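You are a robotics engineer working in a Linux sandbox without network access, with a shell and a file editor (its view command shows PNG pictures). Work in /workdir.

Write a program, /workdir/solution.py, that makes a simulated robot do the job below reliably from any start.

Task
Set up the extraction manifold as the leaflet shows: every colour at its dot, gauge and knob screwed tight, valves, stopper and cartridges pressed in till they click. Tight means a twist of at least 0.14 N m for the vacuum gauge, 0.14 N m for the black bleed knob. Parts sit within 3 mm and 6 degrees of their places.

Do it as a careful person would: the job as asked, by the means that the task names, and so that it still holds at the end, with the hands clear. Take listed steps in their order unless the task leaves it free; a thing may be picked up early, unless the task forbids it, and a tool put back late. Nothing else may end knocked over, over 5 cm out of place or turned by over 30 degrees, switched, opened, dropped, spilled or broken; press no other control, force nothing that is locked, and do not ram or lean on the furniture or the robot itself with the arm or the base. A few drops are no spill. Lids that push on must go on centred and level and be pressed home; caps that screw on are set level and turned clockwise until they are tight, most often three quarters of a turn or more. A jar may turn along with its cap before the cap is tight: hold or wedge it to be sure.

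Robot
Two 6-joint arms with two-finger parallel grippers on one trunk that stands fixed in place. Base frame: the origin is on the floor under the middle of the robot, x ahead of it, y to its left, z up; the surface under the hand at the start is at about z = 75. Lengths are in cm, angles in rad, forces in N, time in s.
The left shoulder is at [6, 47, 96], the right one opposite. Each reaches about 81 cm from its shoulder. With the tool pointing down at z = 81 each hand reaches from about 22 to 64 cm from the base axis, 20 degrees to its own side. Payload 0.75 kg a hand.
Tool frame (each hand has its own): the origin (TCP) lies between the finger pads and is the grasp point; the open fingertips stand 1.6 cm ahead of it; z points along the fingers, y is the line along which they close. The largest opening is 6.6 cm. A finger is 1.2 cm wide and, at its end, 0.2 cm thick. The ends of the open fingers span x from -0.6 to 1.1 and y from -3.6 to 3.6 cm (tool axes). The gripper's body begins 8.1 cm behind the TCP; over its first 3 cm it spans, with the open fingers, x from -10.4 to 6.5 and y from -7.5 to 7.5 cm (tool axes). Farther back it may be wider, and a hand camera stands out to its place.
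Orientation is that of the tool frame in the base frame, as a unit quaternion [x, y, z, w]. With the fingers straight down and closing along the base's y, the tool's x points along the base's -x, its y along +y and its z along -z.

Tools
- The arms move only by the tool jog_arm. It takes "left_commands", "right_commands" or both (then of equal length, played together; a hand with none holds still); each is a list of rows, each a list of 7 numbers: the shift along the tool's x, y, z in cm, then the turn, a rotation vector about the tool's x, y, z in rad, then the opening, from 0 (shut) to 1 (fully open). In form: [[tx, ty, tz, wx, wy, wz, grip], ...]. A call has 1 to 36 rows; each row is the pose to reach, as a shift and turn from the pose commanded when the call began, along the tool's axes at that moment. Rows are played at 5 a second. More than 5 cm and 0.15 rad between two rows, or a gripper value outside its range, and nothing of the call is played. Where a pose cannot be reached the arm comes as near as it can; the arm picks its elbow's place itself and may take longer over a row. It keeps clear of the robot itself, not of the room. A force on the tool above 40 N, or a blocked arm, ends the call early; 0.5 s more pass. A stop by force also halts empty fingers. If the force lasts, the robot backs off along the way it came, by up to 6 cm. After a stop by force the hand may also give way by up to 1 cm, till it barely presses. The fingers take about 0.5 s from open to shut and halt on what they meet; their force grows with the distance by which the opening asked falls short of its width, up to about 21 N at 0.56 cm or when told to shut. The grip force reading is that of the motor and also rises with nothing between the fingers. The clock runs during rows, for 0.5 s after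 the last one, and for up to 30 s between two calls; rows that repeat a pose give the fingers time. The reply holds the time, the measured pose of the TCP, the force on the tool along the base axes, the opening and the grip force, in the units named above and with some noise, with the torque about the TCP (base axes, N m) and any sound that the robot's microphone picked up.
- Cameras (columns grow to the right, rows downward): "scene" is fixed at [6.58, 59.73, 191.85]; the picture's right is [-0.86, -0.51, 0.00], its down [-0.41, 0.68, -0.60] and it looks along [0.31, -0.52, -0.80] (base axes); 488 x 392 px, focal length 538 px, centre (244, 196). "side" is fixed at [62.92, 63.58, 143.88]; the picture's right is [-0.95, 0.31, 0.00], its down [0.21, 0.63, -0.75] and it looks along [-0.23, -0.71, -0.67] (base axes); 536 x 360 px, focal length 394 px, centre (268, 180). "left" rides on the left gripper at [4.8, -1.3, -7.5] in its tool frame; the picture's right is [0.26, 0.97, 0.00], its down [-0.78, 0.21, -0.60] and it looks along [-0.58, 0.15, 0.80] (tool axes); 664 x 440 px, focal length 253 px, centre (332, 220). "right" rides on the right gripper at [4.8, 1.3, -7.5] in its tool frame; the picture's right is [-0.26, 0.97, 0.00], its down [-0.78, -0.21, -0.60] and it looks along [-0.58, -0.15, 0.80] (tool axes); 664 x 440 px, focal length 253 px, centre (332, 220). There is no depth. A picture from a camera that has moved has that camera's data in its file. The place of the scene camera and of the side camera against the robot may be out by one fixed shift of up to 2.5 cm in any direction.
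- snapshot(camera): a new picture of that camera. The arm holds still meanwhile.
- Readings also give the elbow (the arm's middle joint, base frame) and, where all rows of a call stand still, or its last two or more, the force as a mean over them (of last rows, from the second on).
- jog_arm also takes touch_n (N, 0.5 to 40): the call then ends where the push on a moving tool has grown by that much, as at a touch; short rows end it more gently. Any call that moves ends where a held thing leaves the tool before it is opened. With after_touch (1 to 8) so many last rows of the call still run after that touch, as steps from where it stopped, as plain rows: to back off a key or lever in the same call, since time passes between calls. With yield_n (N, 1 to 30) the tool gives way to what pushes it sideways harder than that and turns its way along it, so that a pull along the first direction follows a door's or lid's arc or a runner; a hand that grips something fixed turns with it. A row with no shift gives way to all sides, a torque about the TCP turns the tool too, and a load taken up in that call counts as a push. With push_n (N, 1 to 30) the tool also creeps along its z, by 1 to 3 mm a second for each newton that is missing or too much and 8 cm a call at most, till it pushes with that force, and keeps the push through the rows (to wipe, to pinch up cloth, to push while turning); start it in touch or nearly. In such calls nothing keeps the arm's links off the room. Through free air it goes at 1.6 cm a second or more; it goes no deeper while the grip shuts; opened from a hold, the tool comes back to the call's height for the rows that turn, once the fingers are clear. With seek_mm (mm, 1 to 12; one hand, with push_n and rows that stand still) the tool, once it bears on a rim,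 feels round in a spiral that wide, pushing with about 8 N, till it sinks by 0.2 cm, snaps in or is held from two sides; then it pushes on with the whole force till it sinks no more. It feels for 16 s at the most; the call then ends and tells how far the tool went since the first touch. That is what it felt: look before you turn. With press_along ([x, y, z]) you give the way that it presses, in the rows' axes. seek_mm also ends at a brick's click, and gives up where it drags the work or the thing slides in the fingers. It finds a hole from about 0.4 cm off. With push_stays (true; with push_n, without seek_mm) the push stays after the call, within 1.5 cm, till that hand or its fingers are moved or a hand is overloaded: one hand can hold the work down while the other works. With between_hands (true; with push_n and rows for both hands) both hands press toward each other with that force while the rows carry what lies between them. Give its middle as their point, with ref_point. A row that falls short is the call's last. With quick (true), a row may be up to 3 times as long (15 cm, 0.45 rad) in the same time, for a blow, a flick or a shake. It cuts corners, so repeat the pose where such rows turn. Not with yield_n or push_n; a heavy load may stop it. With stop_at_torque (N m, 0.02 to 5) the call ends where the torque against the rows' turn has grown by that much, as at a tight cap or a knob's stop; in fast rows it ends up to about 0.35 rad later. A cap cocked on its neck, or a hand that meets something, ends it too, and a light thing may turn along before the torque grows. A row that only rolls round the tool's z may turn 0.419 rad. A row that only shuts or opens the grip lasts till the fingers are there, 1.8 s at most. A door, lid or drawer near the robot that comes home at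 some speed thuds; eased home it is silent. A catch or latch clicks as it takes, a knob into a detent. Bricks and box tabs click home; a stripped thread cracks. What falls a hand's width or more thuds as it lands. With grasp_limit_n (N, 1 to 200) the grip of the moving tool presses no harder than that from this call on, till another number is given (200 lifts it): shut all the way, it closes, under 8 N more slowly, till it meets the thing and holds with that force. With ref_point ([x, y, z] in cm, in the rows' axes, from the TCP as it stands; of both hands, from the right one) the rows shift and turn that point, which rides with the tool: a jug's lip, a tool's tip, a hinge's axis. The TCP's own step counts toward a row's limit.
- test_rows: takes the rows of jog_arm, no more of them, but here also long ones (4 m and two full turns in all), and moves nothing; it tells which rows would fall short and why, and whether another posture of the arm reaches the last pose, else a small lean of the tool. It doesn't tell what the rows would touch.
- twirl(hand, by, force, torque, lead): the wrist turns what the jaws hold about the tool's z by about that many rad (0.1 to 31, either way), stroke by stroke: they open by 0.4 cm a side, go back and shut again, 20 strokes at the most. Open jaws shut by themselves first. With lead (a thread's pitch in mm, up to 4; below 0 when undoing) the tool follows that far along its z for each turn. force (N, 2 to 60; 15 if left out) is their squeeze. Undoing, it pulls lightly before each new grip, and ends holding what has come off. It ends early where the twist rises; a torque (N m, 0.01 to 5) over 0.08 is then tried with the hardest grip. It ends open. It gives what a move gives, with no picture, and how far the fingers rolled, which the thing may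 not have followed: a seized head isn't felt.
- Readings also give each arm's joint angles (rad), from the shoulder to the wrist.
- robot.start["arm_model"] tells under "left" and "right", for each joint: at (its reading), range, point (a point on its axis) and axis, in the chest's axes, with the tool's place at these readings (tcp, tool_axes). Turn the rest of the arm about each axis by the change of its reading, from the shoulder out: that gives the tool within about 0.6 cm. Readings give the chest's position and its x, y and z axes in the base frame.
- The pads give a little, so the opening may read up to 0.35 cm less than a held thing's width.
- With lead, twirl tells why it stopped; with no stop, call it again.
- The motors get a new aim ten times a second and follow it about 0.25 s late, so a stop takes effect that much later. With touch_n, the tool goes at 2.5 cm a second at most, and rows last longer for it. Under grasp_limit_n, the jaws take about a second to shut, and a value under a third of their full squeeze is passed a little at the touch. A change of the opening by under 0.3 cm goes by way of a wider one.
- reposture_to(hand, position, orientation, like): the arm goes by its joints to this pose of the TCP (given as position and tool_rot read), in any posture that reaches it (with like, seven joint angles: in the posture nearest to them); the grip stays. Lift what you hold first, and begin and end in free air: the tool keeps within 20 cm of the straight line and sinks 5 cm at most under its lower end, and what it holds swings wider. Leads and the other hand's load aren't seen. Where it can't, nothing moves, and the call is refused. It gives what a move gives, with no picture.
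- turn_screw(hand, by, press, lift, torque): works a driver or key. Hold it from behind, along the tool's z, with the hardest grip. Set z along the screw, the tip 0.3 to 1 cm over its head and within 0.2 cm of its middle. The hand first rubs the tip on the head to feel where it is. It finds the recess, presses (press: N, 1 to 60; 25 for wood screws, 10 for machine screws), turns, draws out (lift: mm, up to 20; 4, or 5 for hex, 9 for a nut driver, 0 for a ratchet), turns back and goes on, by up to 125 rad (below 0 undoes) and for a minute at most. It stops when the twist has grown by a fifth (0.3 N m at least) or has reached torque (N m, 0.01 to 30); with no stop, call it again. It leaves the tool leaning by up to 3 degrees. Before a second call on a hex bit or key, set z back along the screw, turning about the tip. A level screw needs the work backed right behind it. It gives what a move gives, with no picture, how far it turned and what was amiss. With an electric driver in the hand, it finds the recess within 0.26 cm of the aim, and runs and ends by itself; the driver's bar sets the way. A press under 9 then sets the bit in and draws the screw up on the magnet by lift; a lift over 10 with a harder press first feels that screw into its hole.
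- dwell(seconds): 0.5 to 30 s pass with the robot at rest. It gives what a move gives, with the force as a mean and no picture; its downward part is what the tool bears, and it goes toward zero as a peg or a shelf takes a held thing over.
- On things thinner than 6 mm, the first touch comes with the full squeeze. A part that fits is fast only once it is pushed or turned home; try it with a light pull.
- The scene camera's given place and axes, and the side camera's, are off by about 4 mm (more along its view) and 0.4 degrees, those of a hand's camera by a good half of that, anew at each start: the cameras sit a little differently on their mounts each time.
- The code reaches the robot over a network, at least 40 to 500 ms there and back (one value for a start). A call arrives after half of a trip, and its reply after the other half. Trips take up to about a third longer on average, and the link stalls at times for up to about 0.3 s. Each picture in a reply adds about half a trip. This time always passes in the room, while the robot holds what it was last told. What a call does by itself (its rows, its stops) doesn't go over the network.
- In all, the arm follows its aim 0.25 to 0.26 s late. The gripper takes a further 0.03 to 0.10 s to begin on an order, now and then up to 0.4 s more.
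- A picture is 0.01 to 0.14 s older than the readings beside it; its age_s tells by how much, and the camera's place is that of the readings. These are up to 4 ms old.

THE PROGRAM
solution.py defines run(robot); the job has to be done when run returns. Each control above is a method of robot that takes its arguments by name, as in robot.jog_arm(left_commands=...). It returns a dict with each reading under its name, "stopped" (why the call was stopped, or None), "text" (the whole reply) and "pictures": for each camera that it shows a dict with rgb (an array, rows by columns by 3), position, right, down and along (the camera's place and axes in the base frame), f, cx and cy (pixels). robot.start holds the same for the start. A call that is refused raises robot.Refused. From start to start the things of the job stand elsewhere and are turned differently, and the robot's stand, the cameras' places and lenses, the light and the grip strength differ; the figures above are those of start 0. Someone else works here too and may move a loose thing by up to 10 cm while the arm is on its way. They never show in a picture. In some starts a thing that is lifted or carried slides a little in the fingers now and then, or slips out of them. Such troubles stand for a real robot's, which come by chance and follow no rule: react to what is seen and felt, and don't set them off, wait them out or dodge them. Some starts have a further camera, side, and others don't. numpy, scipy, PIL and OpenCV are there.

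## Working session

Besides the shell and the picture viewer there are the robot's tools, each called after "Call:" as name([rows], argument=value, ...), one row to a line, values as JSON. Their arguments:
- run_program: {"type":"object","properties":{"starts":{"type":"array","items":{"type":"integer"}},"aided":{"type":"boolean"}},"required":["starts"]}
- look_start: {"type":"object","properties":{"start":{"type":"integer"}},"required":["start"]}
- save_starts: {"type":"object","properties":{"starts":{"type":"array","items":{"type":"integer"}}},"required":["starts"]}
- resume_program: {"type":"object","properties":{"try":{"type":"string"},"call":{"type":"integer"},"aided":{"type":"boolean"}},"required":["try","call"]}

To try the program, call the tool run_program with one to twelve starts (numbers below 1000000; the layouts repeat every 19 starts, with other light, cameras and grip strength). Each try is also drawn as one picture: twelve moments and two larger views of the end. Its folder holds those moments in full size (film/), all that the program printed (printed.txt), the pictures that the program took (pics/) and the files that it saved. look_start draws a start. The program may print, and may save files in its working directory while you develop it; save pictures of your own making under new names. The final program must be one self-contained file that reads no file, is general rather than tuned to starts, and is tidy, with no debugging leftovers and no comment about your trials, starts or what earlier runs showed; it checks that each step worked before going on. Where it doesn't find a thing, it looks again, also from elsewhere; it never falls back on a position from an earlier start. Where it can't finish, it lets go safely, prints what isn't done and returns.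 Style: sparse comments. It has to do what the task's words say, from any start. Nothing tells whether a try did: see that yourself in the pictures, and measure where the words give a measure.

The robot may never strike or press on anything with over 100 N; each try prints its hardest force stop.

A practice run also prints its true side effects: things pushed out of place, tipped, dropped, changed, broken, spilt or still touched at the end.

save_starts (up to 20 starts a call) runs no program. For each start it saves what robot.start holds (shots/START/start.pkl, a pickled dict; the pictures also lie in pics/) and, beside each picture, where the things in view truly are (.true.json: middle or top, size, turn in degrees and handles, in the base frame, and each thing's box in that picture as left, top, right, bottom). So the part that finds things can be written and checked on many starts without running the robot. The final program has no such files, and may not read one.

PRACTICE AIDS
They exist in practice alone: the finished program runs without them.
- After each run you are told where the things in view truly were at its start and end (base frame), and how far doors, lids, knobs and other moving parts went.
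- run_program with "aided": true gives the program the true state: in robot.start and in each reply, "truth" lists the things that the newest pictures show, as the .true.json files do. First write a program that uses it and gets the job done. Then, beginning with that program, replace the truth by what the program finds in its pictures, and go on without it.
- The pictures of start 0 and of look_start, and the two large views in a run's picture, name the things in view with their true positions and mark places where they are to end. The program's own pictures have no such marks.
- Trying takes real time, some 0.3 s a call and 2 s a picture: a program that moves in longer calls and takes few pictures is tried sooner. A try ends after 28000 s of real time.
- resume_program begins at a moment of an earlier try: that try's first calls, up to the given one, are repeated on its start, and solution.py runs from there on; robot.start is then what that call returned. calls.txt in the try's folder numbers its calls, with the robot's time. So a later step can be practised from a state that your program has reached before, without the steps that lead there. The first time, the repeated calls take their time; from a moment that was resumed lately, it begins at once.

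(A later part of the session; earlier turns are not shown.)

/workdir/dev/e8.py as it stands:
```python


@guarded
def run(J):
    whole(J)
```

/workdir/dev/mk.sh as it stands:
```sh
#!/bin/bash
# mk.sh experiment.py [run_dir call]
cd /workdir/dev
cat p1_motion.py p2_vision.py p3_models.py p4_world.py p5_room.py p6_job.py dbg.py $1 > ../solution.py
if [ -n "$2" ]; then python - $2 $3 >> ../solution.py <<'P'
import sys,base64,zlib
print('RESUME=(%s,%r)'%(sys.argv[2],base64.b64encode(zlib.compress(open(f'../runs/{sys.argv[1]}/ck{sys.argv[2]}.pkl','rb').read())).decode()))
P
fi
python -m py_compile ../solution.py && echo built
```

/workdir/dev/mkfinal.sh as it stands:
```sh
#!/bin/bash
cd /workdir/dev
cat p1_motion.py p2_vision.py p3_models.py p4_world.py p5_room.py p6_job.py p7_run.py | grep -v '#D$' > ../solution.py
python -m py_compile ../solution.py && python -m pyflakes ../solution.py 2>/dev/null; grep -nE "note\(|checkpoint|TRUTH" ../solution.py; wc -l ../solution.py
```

Call:
resume_program(try="038_start154", call=796)

```text
start 154: the program ran to its end; ended at 1177 s after 59 calls; force stops 0; side effects: none; picture: runs/042_start154/film.png
truly, at the start (base frame, cm): glass vacuum chamber middle [41.8, -18.2, 80.5], turned -111.0 degrees; white tube rack middle [66.6, -23.7, 79.3], turned -91.0 degrees; manifold lid middle [63.0, 1.3, 76.7], turned -94.0 degrees; red banded collection tube middle [60.8, 18.5, 79.8], turned -90.0 degrees; yellow banded collection tube middle [49.4, 18.5, 79.8], turned -90.0 degrees; green banded collection tube middle [64.6, 18.5, 79.8], turned -90.0 degrees; blue banded collection tube middle [53.2, 18.5, 79.8], turned -90.0 degrees; purple banded collection tube middle [57.0, 18.5, 79.8], turned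 -90.0 degrees; red flow valve middle [51.8, -43.0, 77.4], turned -90.0 degrees; red banded sorbent cartridge middle [65.1, -50.5, 78.8], turned -90.0 degrees; yellow flow valve middle [63.2, -43.0, 77.4], turned -90.0 degrees; yellow banded sorbent cartridge middle [57.5, -50.5, 78.8], turned -90.0 degrees; green flow valve middle [48.0, -43.0, 77.4], turned -90.0 degrees; green banded sorbent cartridge middle [53.7, -50.5, 78.8], turned -90.0 degrees; blue flow valve middle [67.0, -43.0, 77.4], turned -90.0 degrees; blue banded sorbent cartridge middle [61.3, -50.5, 78.8], turned -90.0 degrees
truly, at the end (base frame, cm): glass vacuum chamber middle [26.8, -2.1, 80.5], turned -95.0 degrees; white tube rack middle [26.7, -1.7, 80.3], turned -95.0 degrees; manifold lid middle [26.9, -1.8, 87.0], turned -95.0 degrees; red flow valve middle [27.6, 6.2, 89.6], turned -28.0 degrees; red banded sorbent cartridge middle [27.5, 6.2, 93.9], turned -18.0 degrees; yellow flow valve middle [27.3, 3.0, 89.6], turned -29.0 degrees; yellow banded sorbent cartridge middle [27.2, 3.0, 93.8], turned 7.0 degrees; green flow valve middle [27.0, -0.2, 89.6], turned -30.0 degrees; green banded sorbent cartridge middle [27.0, -0.1, 93.8], turned 7.0 degrees; blue flow valve middle [26.8, -3.4, 89.6], turned -31.0 degrees; blue banded sorbent cartridge middle [26.7, -3.4, 93.8], turned -13.0 degrees; purple flow valve middle [26.5, -6.6, 89.6], turned -32.0 degrees; purple banded sorbent cartridge middle [26.5, -6.5, 93.8], turned -16.0 degrees; black port stopper middle [26.2, -9.8, 89.3], turned -34.0 degrees; vacuum gauge middle [25.4, -18.2, 83.8], turned -63.0 degrees; black bleed knob middle [28.1, 13.9, 83.5], turned -37.0 degrees
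[ 0.06  0.3  -0.04]
```

```bash
cd /workdir/dev; cut -c1-200 ../runs/042_start154/notes.txt
```

```text
798/0 leave -2.81
801/1 look right ['lid+'] [26.66 -1.83 -1.65]
801/1 locate blue cartridge 0.92 51 [1.61 0.05 5.17] [0.01 0.06]
801/1 inspect [ 0.06  0.3  -0.04]
801/1 ## 20 pressing the blue cartridge in
801/1 pick blue cartridge 0.3 0.0 1.33 1.23
804/2 look right ['lid+'] [26.62 -1.85 -1.64]
804/2 locate blue cartridge 0.97 36 [1.61 0.1  5.17] [0.01 0.05]
806/3 look right ['lid+'] [26.65 -1.87 -1.65]
806/3 locate blue cartridge 0.78 43 [1.6  0.1  5.16] [0.01 0.05]
807/3 at [ 0.03 -0.05  0.12]
808/3 close 1.58 1.44 33.7
809/4 look right []
809/4 in hand 0 0.79 50 [ 0.01  0.09 -0.04  0.01 -0.01  0.  ]
809/4 clicked [ 0.01  0.03 -0.7 ]
810/4 straightened [-0.    0.08 -0.7 ]
812/4 leave -2.79
815/5 look right ['lid+'] [26.64 -1.83 -1.65]
815/5 locate blue cartridge 0.93 59 [1.59 0.02 5.15] [-0.01 -0.01]
815/5 inspect [-0.06 -0.01 -0.05]
815/5 == checkpoint 815 pressing the blue cartridge in t=1131.0
815/5 ## 21 pressing the purple cartridge in
815/5 pick purple cartridge 0.1 0.0 -0.08 1.21
818/5 resync [ 0.02  0.05  0.09  0.   -0.    0.  ]
820/6 look right ['car+'] [ 57.52 -50.63   3.14]
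820/6 locate purple cartridge 0.98 51 [7.55 0.01 0.41] [ 0.01 -0.01]
822/7 look right ['car+'] [ 57.52 -50.63   3.14]
822/7 locate purple cartridge 0.9 54 [7.59 0.   0.42] [ 0. -0.]
823/7 at [ 0.11  0.   -0.06]
824/7 close 1.58 1.44 32.5
826/8 look right []
826/8 in hand 0 0.6 41 [ 0.07  0.03 -0.    0.    0.01  0.  ]
828/8 resync [ 0.06 -0.04  0.16 -0.   -0.    0.  ]
830/9 look right ['lid+'] [26.68 -1.84 -1.66]
830/9 in hand 0 0.77 49 [-0.01  0.03  0.03  0.   -0.02  0.  ]
832/10 look right ['lid+'] [26.69 -1.84 -1.65]
832/10 in hand 0 0.77 49 [-0.01  0.   -0.07 -0.   -0.   -0.  ]
833/10 miss [-0.06 -0.01  0.27] [ 0. -0.  0.]
834/10 entered [ 0.01  0.09 -0.09]
835/10 >> jog_arm heard: snap
836/10 clicked [ 0.01  0.08 -0.65]
838/10 leave -3.65
841/11 look right ['lid+'] [26.66 -1.79 -1.65]
841/11 locate purple cartridge 0.89 60 [4.8  0.01 5.17] [-0.02  0.  ]
841/11 inspect [-0.08  0.01 -0.03]
841/11 == checkpoint 841 pressing the purple cartridge in t=1160.7
841/11 ## 22 checking the manifold
843/12 look right ['cha-']
843/12 seat lid 0.77 157 [-0.02 -0.02  0.11  0.1 ] [ 0.06 -0.14]
844/13 look right ['lid+'] [26.72 -1.79 -1.65]
845/14 look right ['lid+'] [26.71 -1.78 -1.65]
845/14 locate red cartridge 0.41 7 [-8.   0.   5.2] [0. 0.]
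847/15 look right ['lid+'] [26.67 -1.81 -1.65]
847/15 locate red cartridge 0.9 27 [-8.  -0.   5.2] [ 0. -0.]
847/15 inspect [ 0. -0. -0.]
848/16 look right ['lid+'] [26.68 -1.79 -1.65]
848/16 locate yellow cartridge 0.97 30 [-4.79  0.    5.12] [-0.01 -0.  ]
848/16 inspect [-0.04 -0.01 -0.08]
849/17 look right ['lid+'] [26.68 -1.78 -1.65]
849/17 locate green cartridge 1.0 39 [-1.58  0.01  5.08] [-0.01 -0.  ]
849/17 inspect [-0.03 -0.01 -0.12]
850/18 look right ['lid+'] [26.68 -1.78 -1.65]
850/18 locate blue cartridge 0.0 0 [1.6 0.  5.2] [0. 0.]
852/19 look right ['lid+'] [26.68 -1.81 -1.65]
852/19 locate blue cartridge 0.89 32 [ 1.59 -0.    5.22] [ 0. -0.]
852/19 inspect [ 0.01 -0.    0.02]
853/20 look right ['lid+'] [26.69 -1.82 -1.65]
853/20 locate purple cartridge 0.98 33 [4.82 0.01 5.1 ] [-0.02 -0.  ]
853/20 inspect [-0.06  0.01 -0.1 ]
853/20 == checkpoint 853 checking the manifold t=1169.7
```

```bash
cd /workdir/dev; ./mkfinal.sh; cp ../solution.py final_a.py; python unused.py; ./mk.sh e8.py; cat nt.sh score.py
```

```text
1951 ../solution.py
def run 1944
[]
built
#!/bin/bash
# nt.sh run [exclude regex] [include regex]
cat /workdir/runs/$1/notes.txt | grep -Ev ">> [a-z_]+ stops so far[^|]*$" | grep -Ev "${2:-XXXX}" | grep -E "${3:-.}" | sed -E 's/ +/ /g; s/\[ /[/g; s/ \]/]/g; s/([[ -])0\./\1./g' | cut -c1-${W:-220}
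import pickle,sys,glob,numpy as np
np.set_printoptions(linewidth=200,suppress=True,precision=2)
DOTS=dict(zip(['red','yellow','green','blue','purple','black'],(np.arange(6)-2.5)*3.2))
for run in sorted(glob.glob(f'../runs/{sys.argv[1]}*')):
    D=pickle.load(open(run+'/data.pkl','rb')); T={}
    for s in D['shots']:
        t=s['truth']
        if t:
            for x in (t if isinstance(t,list) else t['things']): T[x['name']]=x
    if 'manifold lid' not in T: continue
    lid=T['manifold lid']; a=np.radians(lid['yaw']); ex=np.array([np.cos(a),np.sin(a)]); c=np.array(lid['centre'][:2])
    out=[f"lid z{lid['centre'][2]} t{lid['tilt']} rack z{T['white tube rack']['centre'][2]}"]
    for kind in ('tube','valve','cartridge','stopper','gauge','knob'):
        rows=[]
        for n,x in T.items():
            if n.split()[-1]==kind:
                col=n.split()[0]; d=np.array(x['centre'][:2])-c-ex*DOTS.get(col,0)
                rows.append([np.hypot(*d),x['centre'][2],x['tilt']])
        if rows:
            r=np.array(rows); out.append(f"{kind[:4]}{len(r)} "+(f"off{r[:,0].max():.2f} " if kind not in('gauge','knob') else '')+f"z{r[:,1].min():.1f}-{r[:,1].max():.1f} t{r[:,2].max():.0f}")
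    print(run[-6:],' | '.join(out))
```

Call:
run_program(starts=[161,162,163,164,165,166,167,168,169,170,171,172])

```text
start 161: the program ran to its end; ended at 1079 s after 765 calls; force stops 0; side effects: none; picture: runs/043_start161/film.png
truly, at the start (base frame, cm): glass vacuum chamber middle [44.5, -9.2, 80.5], turned -94.0 degrees; white tube rack middle [58.5, -14.9, 79.3], turned -94.0 degrees; manifold lid middle [63.8, 13.7, 76.7], turned -87.0 degrees; red banded collection tube middle [60.8, 28.5, 79.8], turned -90.0 degrees; yellow banded collection tube middle [49.4, 28.5, 79.8], turned -90.0 degrees; green banded collection tube middle [64.6, 28.5, 79.8], turned -90.0 degrees; blue banded collection tube middle [53.2, 28.5, 79.8], turned -90.0 degrees; purple banded collection tube middle [57.0, 28.5, 79.8], turned -90.0 degrees; red flow valve middle [51.8, -33.0, 77.4], turned -90.0 degrees; red banded sorbent cartridge middle [65.1, -40.5, 78.8], turned -90.0 degrees; yellow flow valve middle [63.2, -33.0, 77.4], turned -90.0 degrees; yellow banded sorbent cartridge middle [57.5, -40.5, 78.8], turned -90.0 degrees; green flow valve middle [48.0, -33.0, 77.4], turned -90.0 degrees; green banded sorbent cartridge middle [53.7, -40.5, 78.8], turned -90.0 degrees; blue flow valve middle [67.0, -33.0, 77.4], turned -90.0 degrees; blue banded sorbent cartridge middle [61.3, -40.5, 78.8], turned -90.0 degrees
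truly, at the end (base frame, cm): glass vacuum chamber middle [26.3, -2.2, 80.5], turned -95.0 degrees; white tube rack middle [26.5, -1.7, 80.3], turned -95.0 degrees; manifold lid middle [26.4, -1.9, 87.0], turned -95.0 degrees; red banded collection tube middle [27.2, 6.4, 80.8], turned -163.0 degrees; yellow banded collection tube middle [26.8, 3.0, 80.8], turned -144.0 degrees; green banded collection tube middle [26.5, -0.1, 80.8], turned -139.0 degrees; blue banded collection tube middle [26.4, -3.3, 80.8], turned -143.0 degrees; purple banded collection tube middle [26.1, -6.6, 80.8], turned -140.0 degrees; red flow valve middle [27.1, 6.1, 89.6], turned -34.0 degrees; red banded sorbent cartridge middle [27.1, 6.1, 93.8], turned -27.0 degrees; yellow banded sorbent cartridge middle [26.8, 2.9, 93.8], turned -30.0 degrees; green flow valve middle [26.5, -0.3, 89.6], turned -41.0 degrees; green banded sorbent cartridge middle [26.5, -0.3, 93.8], turned -31.0 degrees; blue banded sorbent cartridge middle [26.2, -3.5, 93.8], turned -25.0 degrees; purple banded sorbent cartridge middle [26.0, -6.7, 93.8], turned -28.0 degrees; black port stopper middle [25.6, -9.9, 89.3], turned -42.0 degrees

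start 162: the program ran to its end; ended at 4138 s after 1919 calls; force stops 1, the hardest at 40 N; side effects: none; picture: runs/043_start162/film.png
truly, at the start (base frame, cm): glass vacuum chamber middle [38.2, -8.6, 80.5], turned 29.0 degrees; white tube rack middle [42.7, -31.1, 79.3], turned -168.0 degrees; manifold lid middle [64.3, 2.8, 76.7], turned -86.0 degrees; red banded collection tube middle [60.8, 18.5, 79.8], turned -90.0 degrees; yellow banded collection tube middle [49.4, 18.5, 79.8], turned -90.0 degrees; green banded collection tube middle [64.6, 18.5, 79.8], turned -90.0 degrees; blue banded collection tube middle [53.2, 18.5, 79.8], turned -90.0 degrees; purple banded collection tube middle [57.0, 18.5, 79.8], turned -90.0 degrees; red flow valve middle [51.8, -43.0, 77.4], turned -90.0 degrees; red banded sorbent cartridge middle [65.1, -50.5, 78.8], turned -90.0 degrees; yellow flow valve middle [63.2, -43.0, 77.4], turned -90.0 degrees; yellow banded sorbent cartridge middle [57.5, -50.5, 78.8], turned -90.0 degrees; green flow valve middle [48.0, -43.0, 77.4], turned -90.0 degrees; green banded sorbent cartridge middle [53.7, -50.5, 78.8], turned -90.0 degrees; blue flow valve middle [67.0, -43.0, 77.4], turned -90.0 degrees; blue banded sorbent cartridge middle [61.3, -50.5, 78.8], turned -90.0 degrees
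truly, at the end (base frame, cm): glass vacuum chamber middle [25.6, -2.2, 80.5], turned 87.0 degrees; white tube rack middle [25.4, -2.2, 85.0], turned 87.0 degrees; manifold lid middle [64.3, 2.8, 76.7], turned -86.0 degrees; red banded collection tube middle [60.5, 18.5, 79.8], turned -96.0 degrees; yellow banded collection tube middle [25.1, -6.7, 83.0], turned -152.0 degrees; green banded collection tube middle [53.5, 26.1, 75.7], turned 46.0 degrees; blue banded collection tube middle [48.0, 33.8, 75.7], turned -39.0 degrees; purple banded collection tube middle [28.6, -9.3, 78.1], turned -138.0 degrees; red flow valve middle [51.8, -43.0, 77.4], turned -90.0 degrees; red banded sorbent cartridge middle [65.1, -50.5, 78.8], turned -90.0 degrees; yellow flow valve middle [63.2, -43.0, 77.4], turned -90.0 degrees; yellow banded sorbent cartridge middle [57.5, -50.5, 78.8], turned -90.0 degrees; green flow valve middle [48.0, -43.0, 77.4], turned -90.0 degrees; green banded sorbent cartridge middle [53.7, -50.5, 78.8], turned -90.0 degrees; blue flow valve middle [67.0, -43.0, 77.4], turned -90.0 degrees; blue banded sorbent cartridge middle [61.3, -50.5, 78.8], turned -90.0 degrees
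t in its place
setting the yellow tube in: the yellow tube is lost
NOT DONE setting the yellow tube in
setting the green tube in: the green tube does not go in
setting the green tube in: the left fingers closed to 0.0 cm instead of 1.6
setting the green tube in: the left fingers closed to 0.0 cm instead of 1.6
setting the green tube in: the left fingers closed to 0.0 cm instead of 1.6
setting the green tube in: the left fingers closed to 0.0 cm instead of 1.6
setting the green tube in: the left fingers closed to 0.0 cm instead of 1.6
setting the green tube in: the left fingers closed to 0.0 cm instead of 1.6
setting the green tube in: the left fingers closed to 0.0 cm instead of 1.6
NOT DONE setting the green tube in
setting the blue tube in: the left arm was stopped: stopped in row 5 (left hand): the force on the tool passed its limit at 40 N (the readings are from after the stop); the commanded pose is now the measured one
clearing the left hand: the left arm cannot reach [54.5 18.3 84.6]
setting the blue tube in: the blue tube is lost
NOT DONE setting the blue tube in
setting the purple tube in: the purple tube slipped out of the fingers
setting the purple tube in: the purple tube is lost
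NOT DONE setting the purple tube in
setting the lid on: not all the tubes are in the chamber
NOT DONE setting the lid on
pressing the stopper in: the lid is not on the chamber
NOT DONE pressing the stopper in
pressing the purple valve in: the lid is not on the chamber
NOT DONE pressing the purple valve in
pressing the blue valve in: the lid is not on the chamber
NOT DONE pressing the blue valve in
pressing the green valve in: the lid is not on the chamber
NOT DONE pressing the green valve in
pressing the yellow valve in: the lid is not on the chamber
NOT DONE pressing the yellow valve in
pressing the red valve in: the lid is not on the chamber
NOT DONE pressing the red valve in
pressing the purple cartridge in: the lid is not on the chamber
NOT DONE pressing the purple cartridge in
pressing the blue cartridge in: the lid is not on the chamber
NOT DONE pressing the blue cartridge in
pressing the green cartridge in: the lid is not on the chamber
NOT DONE pressing the green cartridge in
pressing the yellow cartridge in: the lid is not on the chamber
NOT DONE pressing the yellow cartridge in
pressing the red cartridge in: the lid is not on the chamber
NOT DONE pressing the red cartridge in
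checking the manifold: the lid is not on the chamber
NOT DONE checking the manifold

start 163: the program ran to its end; ended at 1002 s after 733 calls; force stops 0; side effects: none; picture: runs/043_start163/film.png
truly, at the start (base frame, cm): glass vacuum chamber middle [34.2, -9.6, 80.5], turned -82.0 degrees; white tube rack middle [56.0, -14.6, 79.3], turned -71.0 degrees; manifold lid middle [64.8, 12.8, 76.7], turned -89.0 degrees; red banded collection tube middle [60.8, 28.5, 79.8], turned -90.0 degrees; yellow banded collection tube middle [49.4, 28.5, 79.8], turned -90.0 degrees; green banded collection tube middle [64.6, 28.5, 79.8], turned -90.0 degrees; blue banded collection tube middle [53.2, 28.5, 79.8], turned -90.0 degrees; purple banded collection tube middle [57.0, 28.5, 79.8], turned -90.0 degrees; red flow valve middle [51.8, -33.0, 77.4], turned -90.0 degrees; red banded sorbent cartridge middle [65.1, -40.5, 78.8], turned -90.0 degrees; yellow flow valve middle [63.2, -33.0, 77.4], turned -90.0 degrees; yellow banded sorbent cartridge middle [57.5, -40.5, 78.8], turned -90.0 degrees; green flow valve middle [48.0, -33.0, 77.4], turned -90.0 degrees; green banded sorbent cartridge middle [53.7, -40.5, 78.8], turned -90.0 degrees; blue flow valve middle [67.0, -33.0, 77.4], turned -90.0 degrees; blue banded sorbent cartridge middle [61.3, -40.5, 78.8], turned -90.0 degrees
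truly, at the end (base frame, cm): glass vacuum chamber middle [26.8, -2.4, 80.5], turned -82.0 degrees; white tube rack middle [26.9, -1.9, 80.3], turned -82.0 degrees; manifold lid middle [26.7, -2.1, 87.0], turned -82.0 degrees; red banded collection tube middle [25.8, 6.0, 80.8], turned -147.0 degrees; yellow banded collection tube middle [26.1, 2.7, 80.8], turned -133.0 degrees; green banded collection tube middle [26.6, -0.3, 80.8], turned -139.0 degrees; blue banded collection tube middle [27.1, -3.5, 80.8], turned -136.0 degrees; purple banded collection tube middle [27.4, -6.6, 80.8], turned -139.0 degrees; red flow valve middle [25.6, 5.9, 89.7], turned -36.0 degrees; red banded sorbent cartridge middle [25.5, 5.9, 93.9], turned -45.0 degrees; yellow flow valve middle [26.0, 2.7, 89.6], turned -34.0 degrees; yellow banded sorbent cartridge middle [26.0, 2.7, 93.9], turned -20.0 degrees; green flow valve middle [26.5, -0.5, 89.6], turned -41.0 degrees; green banded sorbent cartridge middle [26.5, -0.5, 93.8], turned -9.0 degrees; blue flow valve middle [26.9, -3.6, 89.6], turned -36.0 degrees; blue banded sorbent cartridge middle [26.9, -3.6, 93.8], turned -16.0 degrees

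start 164: the program ran to its end; ended at 1073 s after 777 calls; force stops 0; side effects: none; picture: runs/043_start164/film.png
truly, at the start (base frame, cm): glass vacuum chamber middle [43.1, -8.8, 80.5], turned -130.0 degrees; white tube rack middle [65.6, -14.9, 79.3], turned -86.0 degrees; manifold lid middle [65.0, 11.0, 76.7], turned -90.0 degrees; red banded collection tube middle [60.8, 28.5, 79.8], turned -90.0 degrees; yellow banded collection tube middle [49.4, 28.5, 79.8], turned -90.0 degrees; green banded collection tube middle [64.6, 28.5, 79.8], turned -90.0 degrees; blue banded collection tube middle [53.2, 28.5, 79.8], turned -90.0 degrees; purple banded collection tube middle [57.0, 28.5, 79.8], turned -90.0 degrees; red flow valve middle [51.8, -33.0, 77.4], turned -90.0 degrees; red banded sorbent cartridge middle [65.1, -40.5, 78.8], turned -90.0 degrees; yellow flow valve middle [63.2, -33.0, 77.4], turned -90.0 degrees; yellow banded sorbent cartridge middle [57.5, -40.5, 78.8], turned -90.0 degrees; green flow valve middle [48.0, -33.0, 77.4], turned -90.0 degrees; green banded sorbent cartridge middle [53.7, -40.5, 78.8], turned -90.0 degrees; blue flow valve middle [67.0, -33.0, 77.4], turned -90.0 degrees; blue banded sorbent cartridge middle [61.3, -40.5, 78.8], turned -90.0 degrees
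truly, at the end (base frame, cm): glass vacuum chamber middle [25.4, -2.6, 80.5], turned -87.0 degrees; white tube rack middle [25.5, -2.1, 80.3], turned -87.0 degrees; manifold lid middle [25.3, -2.3, 87.0], turned -87.0 degrees; red banded collection tube middle [25.1, 5.8, 80.8], turned -153.0 degrees; yellow banded collection tube middle [25.2, 2.6, 80.8], turned -134.0 degrees; green banded collection tube middle [25.5, -0.4, 80.8], turned -139.0 degrees; blue banded collection tube middle [25.6, -3.6, 80.8], turned -138.0 degrees; purple banded collection tube middle [25.7, -6.9, 80.8], turned -140.0 degrees; red flow valve middle [24.9, 5.7, 89.6], turned -36.0 degrees; red banded sorbent cartridge middle [24.9, 5.7, 93.8], turned -27.0 degrees; yellow flow valve middle [25.0, 2.5, 89.6], turned -35.0 degrees; yellow banded sorbent cartridge middle [25.0, 2.5, 93.8], turned -24.0 degrees; green flow valve middle [25.2, -0.7, 89.6], turned -42.0 degrees; green banded sorbent cartridge middle [25.2, -0.7, 93.8], turned -20.0 degrees; blue flow valve middle [25.4, -3.9, 89.6], turned -38.0 degrees; blue banded sorbent cartridge middle [25.4, -3.9, 93.8], turned -15.0 degrees

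start 165: the program ran to its end; ended at 1007 s after 759 calls; force stops 0; side effects: none; picture: runs/043_start165/film.png
truly, at the start (base frame, cm): glass vacuum chamber middle [31.7, -22.2, 80.5], turned -89.0 degrees; white tube rack middle [54.9, -14.0, 79.3], turned -92.0 degrees; manifold lid middle [64.3, 12.4, 76.7], turned -96.0 degrees; red banded collection tube middle [60.8, 28.5, 79.8], turned -90.0 degrees; yellow banded collection tube middle [49.4, 28.5, 79.8], turned -90.0 degrees; green banded collection tube middle [64.6, 28.5, 79.8], turned -90.0 degrees; blue banded collection tube middle [53.2, 28.5, 79.8], turned -90.0 degrees; purple banded collection tube middle [57.0, 28.5, 79.8], turned -90.0 degrees; red flow valve middle [51.8, -33.0, 77.4], turned -90.0 degrees; red banded sorbent cartridge middle [65.1, -40.5, 78.8], turned -90.0 degrees; yellow flow valve middle [63.2, -33.0, 77.4], turned -90.0 degrees; yellow banded sorbent cartridge middle [57.5, -40.5, 78.8], turned -90.0 degrees; green flow valve middle [48.0, -33.0, 77.4], turned -90.0 degrees; green banded sorbent cartridge middle [53.7, -40.5, 78.8], turned -90.0 degrees; blue flow valve middle [67.0, -33.0, 77.4], turned -90.0 degrees; blue banded sorbent cartridge middle [61.3, -40.5, 78.8], turned -90.0 degrees
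truly, at the end (base frame, cm): glass vacuum chamber middle [26.4, -2.4, 80.5], turned -90.0 degrees; white tube rack middle [26.6, -2.1, 80.3], turned -90.0 degrees; manifold lid middle [26.4, -2.1, 87.0], turned -90.0 degrees; red banded collection tube middle [26.8, 5.9, 80.8], turned -152.0 degrees; yellow banded collection tube middle [26.7, 2.7, 80.8], turned -138.0 degrees; green banded collection tube middle [26.6, -0.5, 80.8], turned -138.0 degrees; blue banded collection tube middle [26.7, -3.7, 80.8], turned -137.0 degrees; purple banded collection tube middle [26.6, -6.9, 80.8], turned -139.0 degrees; red flow valve middle [26.5, 5.9, 89.6], turned -37.0 degrees; red banded sorbent cartridge middle [26.5, 5.9, 93.8], turned -28.0 degrees; yellow flow valve middle [26.4, 2.7, 89.6], turned -36.0 degrees; yellow banded sorbent cartridge middle [26.4, 2.7, 93.8], turned -32.0 degrees; green flow valve middle [26.4, -0.5, 89.6], turned -41.0 degrees; green banded sorbent cartridge middle [26.4, -0.5, 93.8], turned -22.0 degrees; blue flow valve middle [26.4, -3.7, 89.6], turned -39.0 degrees; blue banded sorbent cartridge middle [26.4, -3.7, 93.8], turned -22.0 degrees

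start 166: the program ran to its end; ended at 951 s after 711 calls; force stops 0; side effects: none; picture: runs/043_start166/film.png
truly, at the start (base frame, cm): glass vacuum chamber middle [44.2, -5.1, 80.5], turned 97.0 degrees; white tube rack middle [61.8, -16.8, 79.3], turned 104.0 degrees; manifold lid middle [63.3, 9.7, 76.7], turned -89.0 degrees; red banded collection tube middle [60.8, 28.5, 79.8], turned -90.0 degrees; yellow banded collection tube middle [49.4, 28.5, 79.8], turned -90.0 degrees; green banded collection tube middle [64.6, 28.5, 79.8], turned -90.0 degrees; blue banded collection tube middle [53.2, 28.5, 79.8], turned -90.0 degrees; purple banded collection tube middle [57.0, 28.5, 79.8], turned -90.0 degrees; red flow valve middle [51.8, -33.0, 77.4], turned -90.0 degrees; red banded sorbent cartridge middle [65.1, -40.5, 78.8], turned -90.0 degrees; yellow flow valve middle [63.2, -33.0, 77.4], turned -90.0 degrees; yellow banded sorbent cartridge middle [57.5, -40.5, 78.8], turned -90.0 degrees; green flow valve middle [48.0, -33.0, 77.4], turned -90.0 degrees; green banded sorbent cartridge middle [53.7, -40.5, 78.8], turned -90.0 degrees; blue flow valve middle [67.0, -33.0, 77.4], turned -90.0 degrees; blue banded sorbent cartridge middle [61.3, -40.5, 78.8], turned -90.0 degrees
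truly, at the end (base frame, cm): glass vacuum chamber middle [25.9, -2.0, 80.5], turned 97.0 degrees; white tube rack middle [25.9, -2.2, 80.3], turned 97.0 degrees; manifold lid middle [25.9, -2.4, 87.0], turned 98.0 degrees; red banded collection tube middle [27.0, -10.2, 80.8], turned -147.0 degrees; yellow banded collection tube middle [26.5, -7.0, 80.8], turned -137.0 degrees; green banded collection tube middle [26.2, -3.7, 80.8], turned -140.0 degrees; blue banded collection tube middle [25.7, -0.7, 80.8], turned -137.0 degrees; purple banded collection tube middle [25.3, 2.4, 80.8], turned -137.0 degrees; red flow valve middle [27.0, -10.3, 89.6], turned -45.0 degrees; red banded sorbent cartridge middle [27.0, -10.3, 93.8], turned -40.0 degrees; yellow banded sorbent cartridge middle [26.6, -7.1, 93.8], turned -13.0 degrees; green flow valve middle [26.1, -4.0, 89.6], turned -40.0 degrees; green banded sorbent cartridge middle [26.1, -3.9, 93.9], turned -17.0 degrees; blue flow valve middle [25.7, -0.8, 89.6], turned -34.0 degrees; blue banded sorbent cartridge middle [25.8, -0.8, 93.9], turned -15.0 degrees; purple flow valve middle [25.3, 2.4, 89.6], turned -34.0 degrees
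screwing the knob on: the knob slipped out of the fingers
screwing the knob on: the knob is lost
NOT DONE screwing the knob on
setting the rack in: the rack slipped out of the fingers

start 167: the program ran to its end; ended at 1042 s after 733 calls; force stops 0; side effects: none; picture: runs/043_start167/film.png
truly, at the start (base frame, cm): glass vacuum chamber middle [40.8, -8.2, 80.5], turned -86.0 degrees; white tube rack middle [56.8, -23.9, 79.3], turned -90.0 degrees; manifold lid middle [64.8, 5.6, 76.7], turned -90.0 degrees; red banded collection tube middle [60.8, 23.5, 79.8], turned -90.0 degrees; yellow banded collection tube middle [49.4, 23.5, 79.8], turned -90.0 degrees; green banded collection tube middle [64.6, 23.5, 79.8], turned -90.0 degrees; blue banded collection tube middle [53.2, 23.5, 79.8], turned -90.0 degrees; purple banded collection tube middle [57.0, 23.5, 79.8], turned -90.0 degrees; red flow valve middle [51.8, -38.0, 77.4], turned -90.0 degrees; red banded sorbent cartridge middle [65.1, -45.5, 78.8], turned -90.0 degrees; yellow flow valve middle [63.2, -38.0, 77.4], turned -90.0 degrees; yellow banded sorbent cartridge middle [57.5, -45.5, 78.8], turned -90.0 degrees; green flow valve middle [48.0, -38.0, 77.4], turned -90.0 degrees; green banded sorbent cartridge middle [53.7, -45.5, 78.8], turned -90.0 degrees; blue flow valve middle [67.0, -38.0, 77.4], turned -90.0 degrees; blue banded sorbent cartridge middle [61.3, -45.5, 78.8], turned -90.0 degrees
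truly, at the end (base frame, cm): glass vacuum chamber middle [25.8, -2.8, 80.5], turned -86.0 degrees; white tube rack middle [25.9, -2.3, 80.3], turned -87.0 degrees; manifold lid middle [25.8, -2.4, 87.0], turned -86.0 degrees; red banded collection tube middle [25.4, 5.8, 80.8], turned -149.0 degrees; yellow banded collection tube middle [25.8, 2.5, 80.8], turned -128.0 degrees; green banded collection tube middle [25.7, -0.6, 80.8], turned -141.0 degrees; blue banded collection tube middle [26.1, -3.8, 80.8], turned -146.0 degrees; purple banded collection tube middle [26.1, -6.9, 80.8], turned -138.0 degrees; red flow valve middle [25.3, 5.6, 89.6], turned -32.0 degrees; red banded sorbent cartridge middle [25.3, 5.6, 93.8], turned -22.0 degrees; yellow flow valve middle [25.5, 2.4, 89.6], turned -31.0 degrees; yellow banded sorbent cartridge middle [25.5, 2.4, 93.9], turned 5.0 degrees; green flow valve middle [25.7, -0.8, 89.6], turned -35.0 degrees; green banded sorbent cartridge middle [25.7, -0.8, 93.9], turned -14.0 degrees; blue flow valve middle [25.9, -4.0, 89.6], turned -37.0 degrees; blue banded sorbent cartridge middle [25.9, -4.0, 93.9], turned -15.0 degrees
setting the lid on: the lid has moved

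start 168: the program ran to its end; ended at 1013 s after 758 calls; force stops 0; side effects: none; picture: runs/043_start168/film.png
truly, at the start (base frame, cm): glass vacuum chamber middle [47.0, -6.7, 80.5], turned -92.0 degrees; white tube rack middle [65.8, -18.1, 79.3], turned -76.0 degrees; manifold lid middle [64.0, 8.0, 76.7], turned -96.0 degrees; red banded collection tube middle [60.8, 28.5, 79.8], turned -90.0 degrees; yellow banded collection tube middle [49.4, 28.5, 79.8], turned -90.0 degrees; green banded collection tube middle [64.6, 28.5, 79.8], turned -90.0 degrees; blue banded collection tube middle [53.2, 28.5, 79.8], turned -90.0 degrees; purple banded collection tube middle [57.0, 28.5, 79.8], turned -90.0 degrees; red flow valve middle [51.8, -33.0, 77.4], turned -90.0 degrees; red banded sorbent cartridge middle [65.1, -40.5, 78.8], turned -90.0 degrees; yellow flow valve middle [63.2, -33.0, 77.4], turned -90.0 degrees; yellow banded sorbent cartridge middle [57.5, -40.5, 78.8], turned -90.0 degrees; green flow valve middle [48.0, -33.0, 77.4], turned -90.0 degrees; green banded sorbent cartridge middle [53.7, -40.5, 78.8], turned -90.0 degrees; blue flow valve middle [67.0, -33.0, 77.4], turned -90.0 degrees; blue banded sorbent cartridge middle [61.3, -40.5, 78.8], turned -90.0 degrees
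truly, at the end (base frame, cm): glass vacuum chamber middle [26.6, -2.0, 80.5], turned -92.0 degrees; white tube rack middle [26.6, -1.5, 80.3], turned -92.0 degrees; manifold lid middle [26.5, -1.6, 87.0], turned -92.0 degrees; red banded collection tube middle [26.9, 6.4, 80.8], turned -157.0 degrees; yellow banded collection tube middle [26.7, 3.3, 80.8], turned -137.0 degrees; green banded collection tube middle [26.6, 0.2, 80.8], turned -138.0 degrees; blue banded collection tube middle [26.7, -3.0, 80.8], turned -142.0 degrees; purple banded collection tube middle [26.4, -6.4, 80.8], turned -139.0 degrees; red flow valve middle [26.9, 6.4, 89.7], turned -37.0 degrees; red banded sorbent cartridge middle [26.9, 6.5, 93.9], turned -27.0 degrees; yellow flow valve middle [26.7, 3.2, 89.6], turned -37.0 degrees; yellow banded sorbent cartridge middle [26.7, 3.2, 93.8], turned -41.0 degrees; green flow valve middle [26.6, 0.0, 89.7], turned -40.0 degrees; green banded sorbent cartridge middle [26.6, -0.1, 93.9], turned -31.0 degrees; blue flow valve middle [26.5, -3.2, 89.6], turned -37.0 degrees; blue banded sorbent cartridge middle [26.5, -3.2, 93.8], turned -26.0 degrees
setting the lid on: the lid has moved

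start 169: the program ran to its end; ended at 1018 s after 753 calls; force stops 0; side effects: none; picture: runs/043_start169/film.png
truly, at the start (base frame, cm): glass vacuum chamber middle [42.0, -13.0, 80.5], turned -99.0 degrees; white tube rack middle [58.4, -26.7, 79.3], turned 74.0 degrees; manifold lid middle [62.8, 2.6, 76.7], turned -94.0 degrees; red banded collection tube middle [60.8, 18.5, 79.8], turned -90.0 degrees; yellow banded collection tube middle [49.4, 18.5, 79.8], turned -90.0 degrees; green banded collection tube middle [64.6, 18.5, 79.8], turned -90.0 degrees; blue banded collection tube middle [53.2, 18.5, 79.8], turned -90.0 degrees; purple banded collection tube middle [57.0, 18.5, 79.8], turned -90.0 degrees; red flow valve middle [51.8, -43.0, 77.4], turned -90.0 degrees; red banded sorbent cartridge middle [65.1, -50.5, 78.8], turned -90.0 degrees; yellow flow valve middle [63.2, -43.0, 77.4], turned -90.0 degrees; yellow banded sorbent cartridge middle [57.5, -50.5, 78.8], turned -90.0 degrees; green flow valve middle [48.0, -43.0, 77.4], turned -90.0 degrees; green banded sorbent cartridge middle [53.7, -50.5, 78.8], turned -90.0 degrees; blue flow valve middle [67.0, -43.0, 77.4], turned -90.0 degrees; blue banded sorbent cartridge middle [61.3, -50.5, 78.8], turned -90.0 degrees
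truly, at the end (base frame, cm): glass vacuum chamber middle [25.4, -2.3, 80.5], turned -90.0 degrees; white tube rack middle [25.5, -1.9, 80.3], turned -90.0 degrees; manifold lid middle [25.4, -1.9, 87.0], turned -90.0 degrees; red banded collection tube middle [25.6, 6.1, 80.8], turned -149.0 degrees; yellow banded collection tube middle [25.4, 2.7, 80.8], turned -128.0 degrees; green banded collection tube middle [25.5, -0.3, 80.8], turned -143.0 degrees; blue banded collection tube middle [25.6, -3.5, 80.8], turned -133.0 degrees; purple banded collection tube middle [25.4, -6.6, 80.8], turned -130.0 degrees; red flow valve middle [25.5, 6.1, 89.7], turned -26.0 degrees; red banded sorbent cartridge middle [25.5, 6.1, 93.9], turned -16.0 degrees; yellow flow valve middle [25.4, 2.8, 89.6], turned -27.0 degrees; yellow banded sorbent cartridge middle [25.5, 2.8, 94.0], turned -11.0 degrees; green flow valve middle [25.4, -0.3, 89.6], turned -28.0 degrees; green banded sorbent cartridge middle [25.4, -0.3, 93.8], turned -12.0 degrees; blue flow valve middle [25.4, -3.5, 89.6], turned -30.0 degrees; blue banded sorbent cartridge middle [25.4, -3.5, 93.9], turned -13.0 degrees

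start 170: the program ran to its end; ended at 1300 s after 756 calls; force stops 0; side effects: none; picture: runs/043_start170/film.png
truly, at the start (base frame, cm): glass vacuum chamber middle [41.0, -8.3, 80.5], turned 83.0 degrees; white tube rack middle [61.4, -14.0, 79.3], turned 89.0 degrees; manifold lid middle [64.0, 13.5, 76.7], turned -89.0 degrees; red banded collection tube middle [60.8, 28.5, 79.8], turned -90.0 degrees; yellow banded collection tube middle [49.4, 28.5, 79.8], turned -90.0 degrees; green banded collection tube middle [64.6, 28.5, 79.8], turned -90.0 degrees; blue banded collection tube middle [53.2, 28.5, 79.8], turned -90.0 degrees; purple banded collection tube middle [57.0, 28.5, 79.8], turned -90.0 degrees; red flow valve middle [51.8, -33.0, 77.4], turned -90.0 degrees; red banded sorbent cartridge middle [65.1, -40.5, 78.8], turned -90.0 degrees; yellow flow valve middle [63.2, -33.0, 77.4], turned -90.0 degrees; yellow banded sorbent cartridge middle [57.5, -40.5, 78.8], turned -90.0 degrees; green flow valve middle [48.0, -33.0, 77.4], turned -90.0 degrees; green banded sorbent cartridge middle [53.7, -40.5, 78.8], turned -90.0 degrees; blue flow valve middle [67.0, -33.0, 77.4], turned -90.0 degrees; blue banded sorbent cartridge middle [61.3, -40.5, 78.8], turned -90.0 degrees
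truly, at the end (base frame, cm): glass vacuum chamber middle [26.6, -2.1, 80.5], turned 83.0 degrees; white tube rack middle [26.6, -2.6, 80.3], turned 82.0 degrees; manifold lid middle [26.6, -2.6, 87.0], turned 83.0 degrees; red banded collection tube middle [25.5, -10.5, 80.8], turned -161.0 degrees; yellow banded collection tube middle [25.9, -7.3, 80.8], turned -138.0 degrees; green banded collection tube middle [26.4, -4.2, 80.8], turned -142.0 degrees; blue banded collection tube middle [26.8, -1.0, 80.8], turned -148.0 degrees; purple banded collection tube middle [27.3, 2.2, 80.8], turned -147.0 degrees; red flow valve middle [25.5, -10.6, 89.6], turned -45.0 degrees; red banded sorbent cartridge middle [25.5, -10.6, 93.8], turned -35.0 degrees; yellow flow valve middle [25.9, -7.4, 89.6], turned -40.0 degrees; yellow banded sorbent cartridge middle [25.9, -7.4, 93.8], turned -29.0 degrees; green flow valve middle [26.4, -4.2, 89.6], turned -44.0 degrees; green banded sorbent cartridge middle [26.4, -4.2, 93.8], turned -31.0 degrees; blue flow valve middle [26.8, -1.0, 89.6], turned -38.0 degrees; blue banded sorbent cartridge middle [26.8, -1.0, 93.8], turned -33.0 degrees
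setting the lid on: the lid has moved

start 171: the program ran to its end; ended at 2527 s after 1656 calls; force stops 4, the hardest at 45 N; side effects: none; picture: runs/043_start171/film.png
truly, at the start (base frame, cm): glass vacuum chamber middle [37.6, -6.0, 80.5], turned 60.0 degrees; white tube rack middle [64.5, -13.2, 79.3], turned 87.0 degrees; manifold lid middle [65.0, 11.6, 76.7], turned -91.0 degrees; red banded collection tube middle [60.8, 28.5, 79.8], turned -90.0 degrees; yellow banded collection tube middle [49.4, 28.5, 79.8], turned -90.0 degrees; green banded collection tube middle [64.6, 28.5, 79.8], turned -90.0 degrees; blue banded collection tube middle [53.2, 28.5, 79.8], turned -90.0 degrees; purple banded collection tube middle [57.0, 28.5, 79.8], turned -90.0 degrees; red flow valve middle [51.8, -33.0, 77.4], turned -90.0 degrees; red banded sorbent cartridge middle [65.1, -40.5, 78.8], turned -90.0 degrees; yellow flow valve middle [63.2, -33.0, 77.4], turned -90.0 degrees; yellow banded sorbent cartridge middle [57.5, -40.5, 78.8], turned -90.0 degrees; green flow valve middle [48.0, -33.0, 77.4], turned -90.0 degrees; green banded sorbent cartridge middle [53.7, -40.5, 78.8], turned -90.0 degrees; blue flow valve middle [67.0, -33.0, 77.4], turned -90.0 degrees; blue banded sorbent cartridge middle [61.3, -40.5, 78.8], turned -90.0 degrees
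truly, at the end (base frame, cm): glass vacuum chamber middle [25.4, -2.8, 80.5], turned 91.0 degrees; white tube rack middle [25.6, -3.6, 85.0], turned 91.0 degrees; manifold lid middle [65.0, 11.6, 76.7], turned -91.0 degrees; red banded collection tube middle [59.2, 35.0, 75.7], turned 52.0 degrees; yellow banded collection tube middle [41.3, 24.6, 75.7], turned 71.0 degrees; green banded collection tube middle [63.7, 39.0, 75.7], turned 78.0 degrees; blue banded collection tube middle [28.5, 3.4, 78.1], turned -168.0 degrees; purple banded collection tube middle [54.3, 21.5, 76.3], turned -150.0 degrees; red flow valve middle [51.8, -33.0, 77.4], turned -90.0 degrees; red banded sorbent cartridge middle [65.1, -40.5, 78.8], turned -90.0 degrees; yellow flow valve middle [63.2, -33.0, 77.4], turned -90.0 degrees; yellow banded sorbent cartridge middle [57.5, -40.5, 78.8], turned -90.0 degrees; green flow valve middle [48.0, -33.0, 77.4], turned -90.0 degrees; green banded sorbent cartridge middle [53.7, -40.5, 78.8], turned -90.0 degrees; blue flow valve middle [67.0, -33.0, 77.4], turned -90.0 degrees; blue banded sorbent cartridge middle [61.3, -40.5, 78.8], turned -90.0 degrees
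pose is now the measured one
setting the green tube in: the left fingers closed to 0.0 cm instead of 1.6
setting the green tube in: the left fingers closed to 0.0 cm instead of 1.6
setting the green tube in: the left fingers closed to 0.0 cm instead of 1.6
setting the green tube in: the left fingers closed to 0.0 cm instead of 1.6
setting the green tube in: the left fingers closed to 0.0 cm instead of 1.6
setting the green tube in: the left fingers closed to 0.0 cm instead of 1.6
setting the green tube in: the left fingers closed to 0.0 cm instead of 1.6
NOT DONE setting the green tube in
setting the blue tube in: the blue tube is not in its place
setting the blue tube in: the blue tube is lost
NOT DONE setting the blue tube in
setting the purple tube in: the left fingers closed to 0.86 cm instead of 1.6
setting the purple tube in: the purple tube does not go in
clearing the left hand: the left arm cannot reach [56.5 28.5 89.6]
setting the purple tube in: the right arm was stopped: stopped in row 12 (right hand): the force on the tool passed its limit at 45 N (the readings are from after the stop); the commanded pose is now the measured one
setting the purple tube in: the purple tube is lost
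NOT DONE setting the purple tube in
setting the lid on: not all the tubes are in the chamber
NOT DONE setting the lid on
pressing the stopper in: the lid is not on the chamber
NOT DONE pressing the stopper in
pressing the purple valve in: the lid is not on the chamber
NOT DONE pressing the purple valve in
pressing the blue valve in: the lid is not on the chamber
NOT DONE pressing the blue valve in
pressing the green valve in: the lid is not on the chamber
NOT DONE pressing the green valve in
pressing the yellow valve in: the lid is not on the chamber
NOT DONE pressing the yellow valve in
pressing the red valve in: the lid is not on the chamber
NOT DONE pressing the red valve in
pressing the purple cartridge in: the lid is not on the chamber
NOT DONE pressing the purple cartridge in
pressing the blue cartridge in: the lid is not on the chamber
NOT DONE pressing the blue cartridge in
pressing the green cartridge in: the lid is not on the chamber
NOT DONE pressing the green cartridge in
pressing the yellow cartridge in: the lid is not on the chamber
NOT DONE pressing the yellow cartridge in
pressing the red cartridge in: the lid is not on the chamber
NOT DONE pressing the red cartridge in
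checking the manifold: the lid is not on the chamber
NOT DONE checking the manifold

start 172: the program ran to its end; ended at 1017 s after 752 calls; force stops 0; side effects: none; picture: runs/043_start172/film.png
truly, at the start (base frame, cm): glass vacuum chamber middle [40.4, -10.5, 80.5], turned 118.0 degrees; white tube rack middle [63.6, -17.9, 79.3], turned -75.0 degrees; manifold lid middle [64.2, 8.8, 76.7], turned -92.0 degrees; red banded collection tube middle [60.8, 28.5, 79.8], turned -90.0 degrees; yellow banded collection tube middle [49.4, 28.5, 79.8], turned -90.0 degrees; green banded collection tube middle [64.6, 28.5, 79.8], turned -90.0 degrees; blue banded collection tube middle [53.2, 28.5, 79.8], turned -90.0 degrees; purple banded collection tube middle [57.0, 28.5, 79.8], turned -90.0 degrees; red flow valve middle [51.8, -33.0, 77.4], turned -90.0 degrees; red banded sorbent cartridge middle [65.1, -40.5, 78.8], turned -90.0 degrees; yellow flow valve middle [63.2, -33.0, 77.4], turned -90.0 degrees; yellow banded sorbent cartridge middle [57.5, -40.5, 78.8], turned -90.0 degrees; green flow valve middle [48.0, -33.0, 77.4], turned -90.0 degrees; green banded sorbent cartridge middle [53.7, -40.5, 78.8], turned -90.0 degrees; blue flow valve middle [67.0, -33.0, 77.4], turned -90.0 degrees; blue banded sorbent cartridge middle [61.3, -40.5, 78.8], turned -90.0 degrees
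truly, at the end (base frame, cm): glass vacuum chamber middle [27.1, -1.4, 80.5], turned 87.0 degrees; white tube rack middle [27.3, -1.9, 80.3], turned 87.0 degrees; manifold lid middle [27.1, -1.8, 87.0], turned 87.0 degrees; red banded collection tube middle [26.9, -10.0, 80.8], turned -153.0 degrees; yellow banded collection tube middle [27.1, -6.7, 80.8], turned -136.0 degrees; green banded collection tube middle [27.2, -3.5, 80.8], turned -141.0 degrees; blue banded collection tube middle [27.4, -0.3, 80.8], turned -141.0 degrees; purple banded collection tube middle [27.6, 2.8, 80.8], turned -146.0 degrees; red banded sorbent cartridge middle [26.7, -9.8, 93.8], turned -35.0 degrees; yellow banded sorbent cartridge middle [26.8, -6.6, 93.8], turned -29.0 degrees; green banded sorbent cartridge middle [27.0, -3.4, 93.9], turned -22.0 degrees; blue banded sorbent cartridge middle [27.2, -0.2, 93.8], turned -26.0 degrees; purple flow valve middle [27.4, 3.0, 89.6], turned -38.0 degrees; purple banded sorbent cartridge middle [27.4, 3.0, 93.8], turned -32.0 degrees; black port stopper middle [27.6, 6.2, 89.3], turned -38.0 degrees; vacuum gauge middle [28.0, 14.7, 83.8], turned -37.0 degrees
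setting the lid on: the lid has moved
```

```bash
cd /workdir/dev; for r in 162 171; do echo "=== $r"; sed -n '/setting the rack in/,/## 6/p' ../runs/043_start$r/notes.txt | sed -E 's/ +/ /g' | cut -c1-190 | grep -v "resync" | awk '/lift rack/{p=1} p' | head -48; done
```

```text
=== 162
297/61 lift rack right 0 [28.93 0. ] [31.84 3.13]
299/62 look right ['cha+'] [25.83 -2.05 1.53]
302/63 look right ['rac+'] [ 43.3 -30.8 2.81]
304/64 look right ['rac+'] [ 43.29 -30.79 2.81]
305/64 at [0.03 0.03 0.01]
306/64 close 3.9 3.95 24.5
308/65 look right []
308/65 in hand 0 0.81 196 [ 0.02 -0.08 -0.01 0.01 -0. -0. ]
308/65 == checkpoint 308 rack held t=565.1
312/66 look right ['cha-']
314/67 look right ['cha+'] [25.9 -2.05 1.53]
315/67 >> jog_arm stopped in row 14 (right hand): the held thing left the tool; the commanded pose is now the measured one
315/67 == checkpoint 315 dropped rack t=580.2
315/67 TROUBLE setting the rack in the rack slipped out of the fingers 
321/68 look right ['cha-']
321/68 seat rack 0.1 11 [-0.09 -0.09 -0.03 -0.03] [ 0.01 -0.88]
323/69 look right ['cha-']
323/69 seat rack 0.15 13 [ 0.08 0.09 -0.02 -0.01] [0.29 1.08]
325/70 look right ['cha-']
325/70 seat rack 0.12 13 [-0.07 -0.06 0.01 0.02] [ 0.38 -0.71]
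327/71 look right ['rac-', 'cha+'] [25.86 -2.04 1.52]
329/72 look right ['cha-']
329/72 seat rack 0.13 15 [-0.13 -0.13 -0.03 -0.03] [-0.02 -0.85]
331/73 look right ['cha-']
331/73 seat rack 0.17 18 [-0.05 -0.07 -0.03 -0.05] [-0.56 -0.33]
333/74 look right ['cha-']
333/74 seat rack 0.12 13 [-0.1 -0.09 -0.03 -0.01] [ 0.51 -0.73]
335/75 look right ['rac-', 'cha+'] [25.82 -2.05 1.52]
337/76 look right ['rac-', 'cha+'] [25.8 -2.04 1.52]
339/77 look right ['rac-', 'cha+'] [25.81 -2.05 1.52]
339/77 lift rack right 0 [4.36 4.36] [1.28 1.1 ]
341/78 look right ['cha+'] [25.79 -2.06 1.52]
344/79 look right ['rac-']
346/80 look right ['rac-', 'cha+'] [25.78 -2.06 1.52]
348/81 look right ['rac-']
350/82 look right ['rac-']
351/82 at [-0.03 0.34 1.28]
353/83 look right ['rac-']
354/83 at [-0.01 0.39 1.24]
356/84 look right ['rac-']
357/84 at [-0.02 0.04 1.24]
359/85 look right ['rac-']
361/85 close 3.9 3.95 24.3
363/86 look right []
363/86 in hand 1 0.06 14 [-0.69 -0.03 -0.38 0. 0.28 -0.02]
363/86 == checkpoint 363 rack held t=651.0
367/87 look right ['cha-']
369/88 look right ['cha+'] [25.87 -2.08 1.53]
=== 171
236/57 lift rack right 0 [14.29 14.74 0. ] [23.3 17.38 1.46]
238/58 look right ['cha+'] [26.74 -1.79 1.49]
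241/59 look right ['rac+'] [ 40.07 -16.21 1.5 ]
243/60 look right ['rac+'] [ 40.07 -16.17 1.5 ]
244/60 at [-0.03 -0.15 0. ]
245/60 close 3.9 3.96 31.7
247/61 look right []
247/61 in hand 0 0.78 186 [-0. -0.09 -0.04 0.01 -0.01 -0. ]
247/61 == checkpoint 247 rack held t=381.9
251/62 look right ['cha-']
253/63 look right ['cha+'] [26.81 -1.86 1.49]
254/63 >> jog_arm stopped in row 12 (right hand): the held thing left the tool; the commanded pose is now the measured one
254/63 == checkpoint 254 dropped rack t=391.1
254/63 TROUBLE setting the rack in the rack slipped out of the fingers 
260/64 look right ['cha-']
260/64 seat rack 0.08 9 [-0.04 -0.05 -0.06 -0.07] [-0.29 -0.37]
262/65 look right ['cha-']
262/65 seat rack 0.11 9 [-0.02 -0.02 0.01 0.02] [ 0.23 -0.17]
264/66 look right ['cha-']
264/66 seat rack 0.13 13 [-0.06 -0.07 0. -0.01] [-0.2 -0.79]
266/67 look right ['rac-', 'cha-']
268/68 look right ['rac-', 'cha+'] [26.77 -1.93 1.49]
270/69 look right ['cha+'] [26.68 -1.73 1.49]
270/69 seat rack 0.09 9 [0.02 0.01 0.04 0.03] [-0.16 -0.01]
272/70 look right ['cha-']
272/70 seat rack 0.2 18 [-0.08 -0.1 -0.02 -0.04] [-0.6 -0.62]
274/71 look right ['cha-']
274/71 seat rack 0.12 13 [-0.04 -0.04 0.01 0.01] [ 0.07 -0.86]
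276/72 look right ['rac-', 'cha-']
278/73 look right ['rac-', 'cha+'] [26.77 -1.89 1.49]
280/74 look right ['rac-', 'cha-']
282/75 look right ['rac-', 'cha+'] [26.76 -1.94 1.49]
284/76 look right ['rac-', 'cha-']
286/77 look right ['rac-', 'cha+'] [26.78 -1.95 1.49]
286/77 lift rack right 0 [4.36 4.36 4.36] [7.98 1.43 1.06]
288/78 look right ['cha-']
291/79 look right ['rac-']
293/80 look right ['rac-', 'cha-']
295/81 look right ['rac-', 'cha+'] [26.78 -1.96 1.49]
297/82 look right ['rac-']
299/83 look right ['rac-']
300/83 at [-0.07 0.41 1.64]
302/84 look right ['rac-']
303/84 at [-0.06 0.52 1.6 ]
305/85 look right ['rac-']
306/85 at [-0.06 0.36 1.56]
308/86 look right ['rac-']
310/86 close 3.9 3.96 31.9
```

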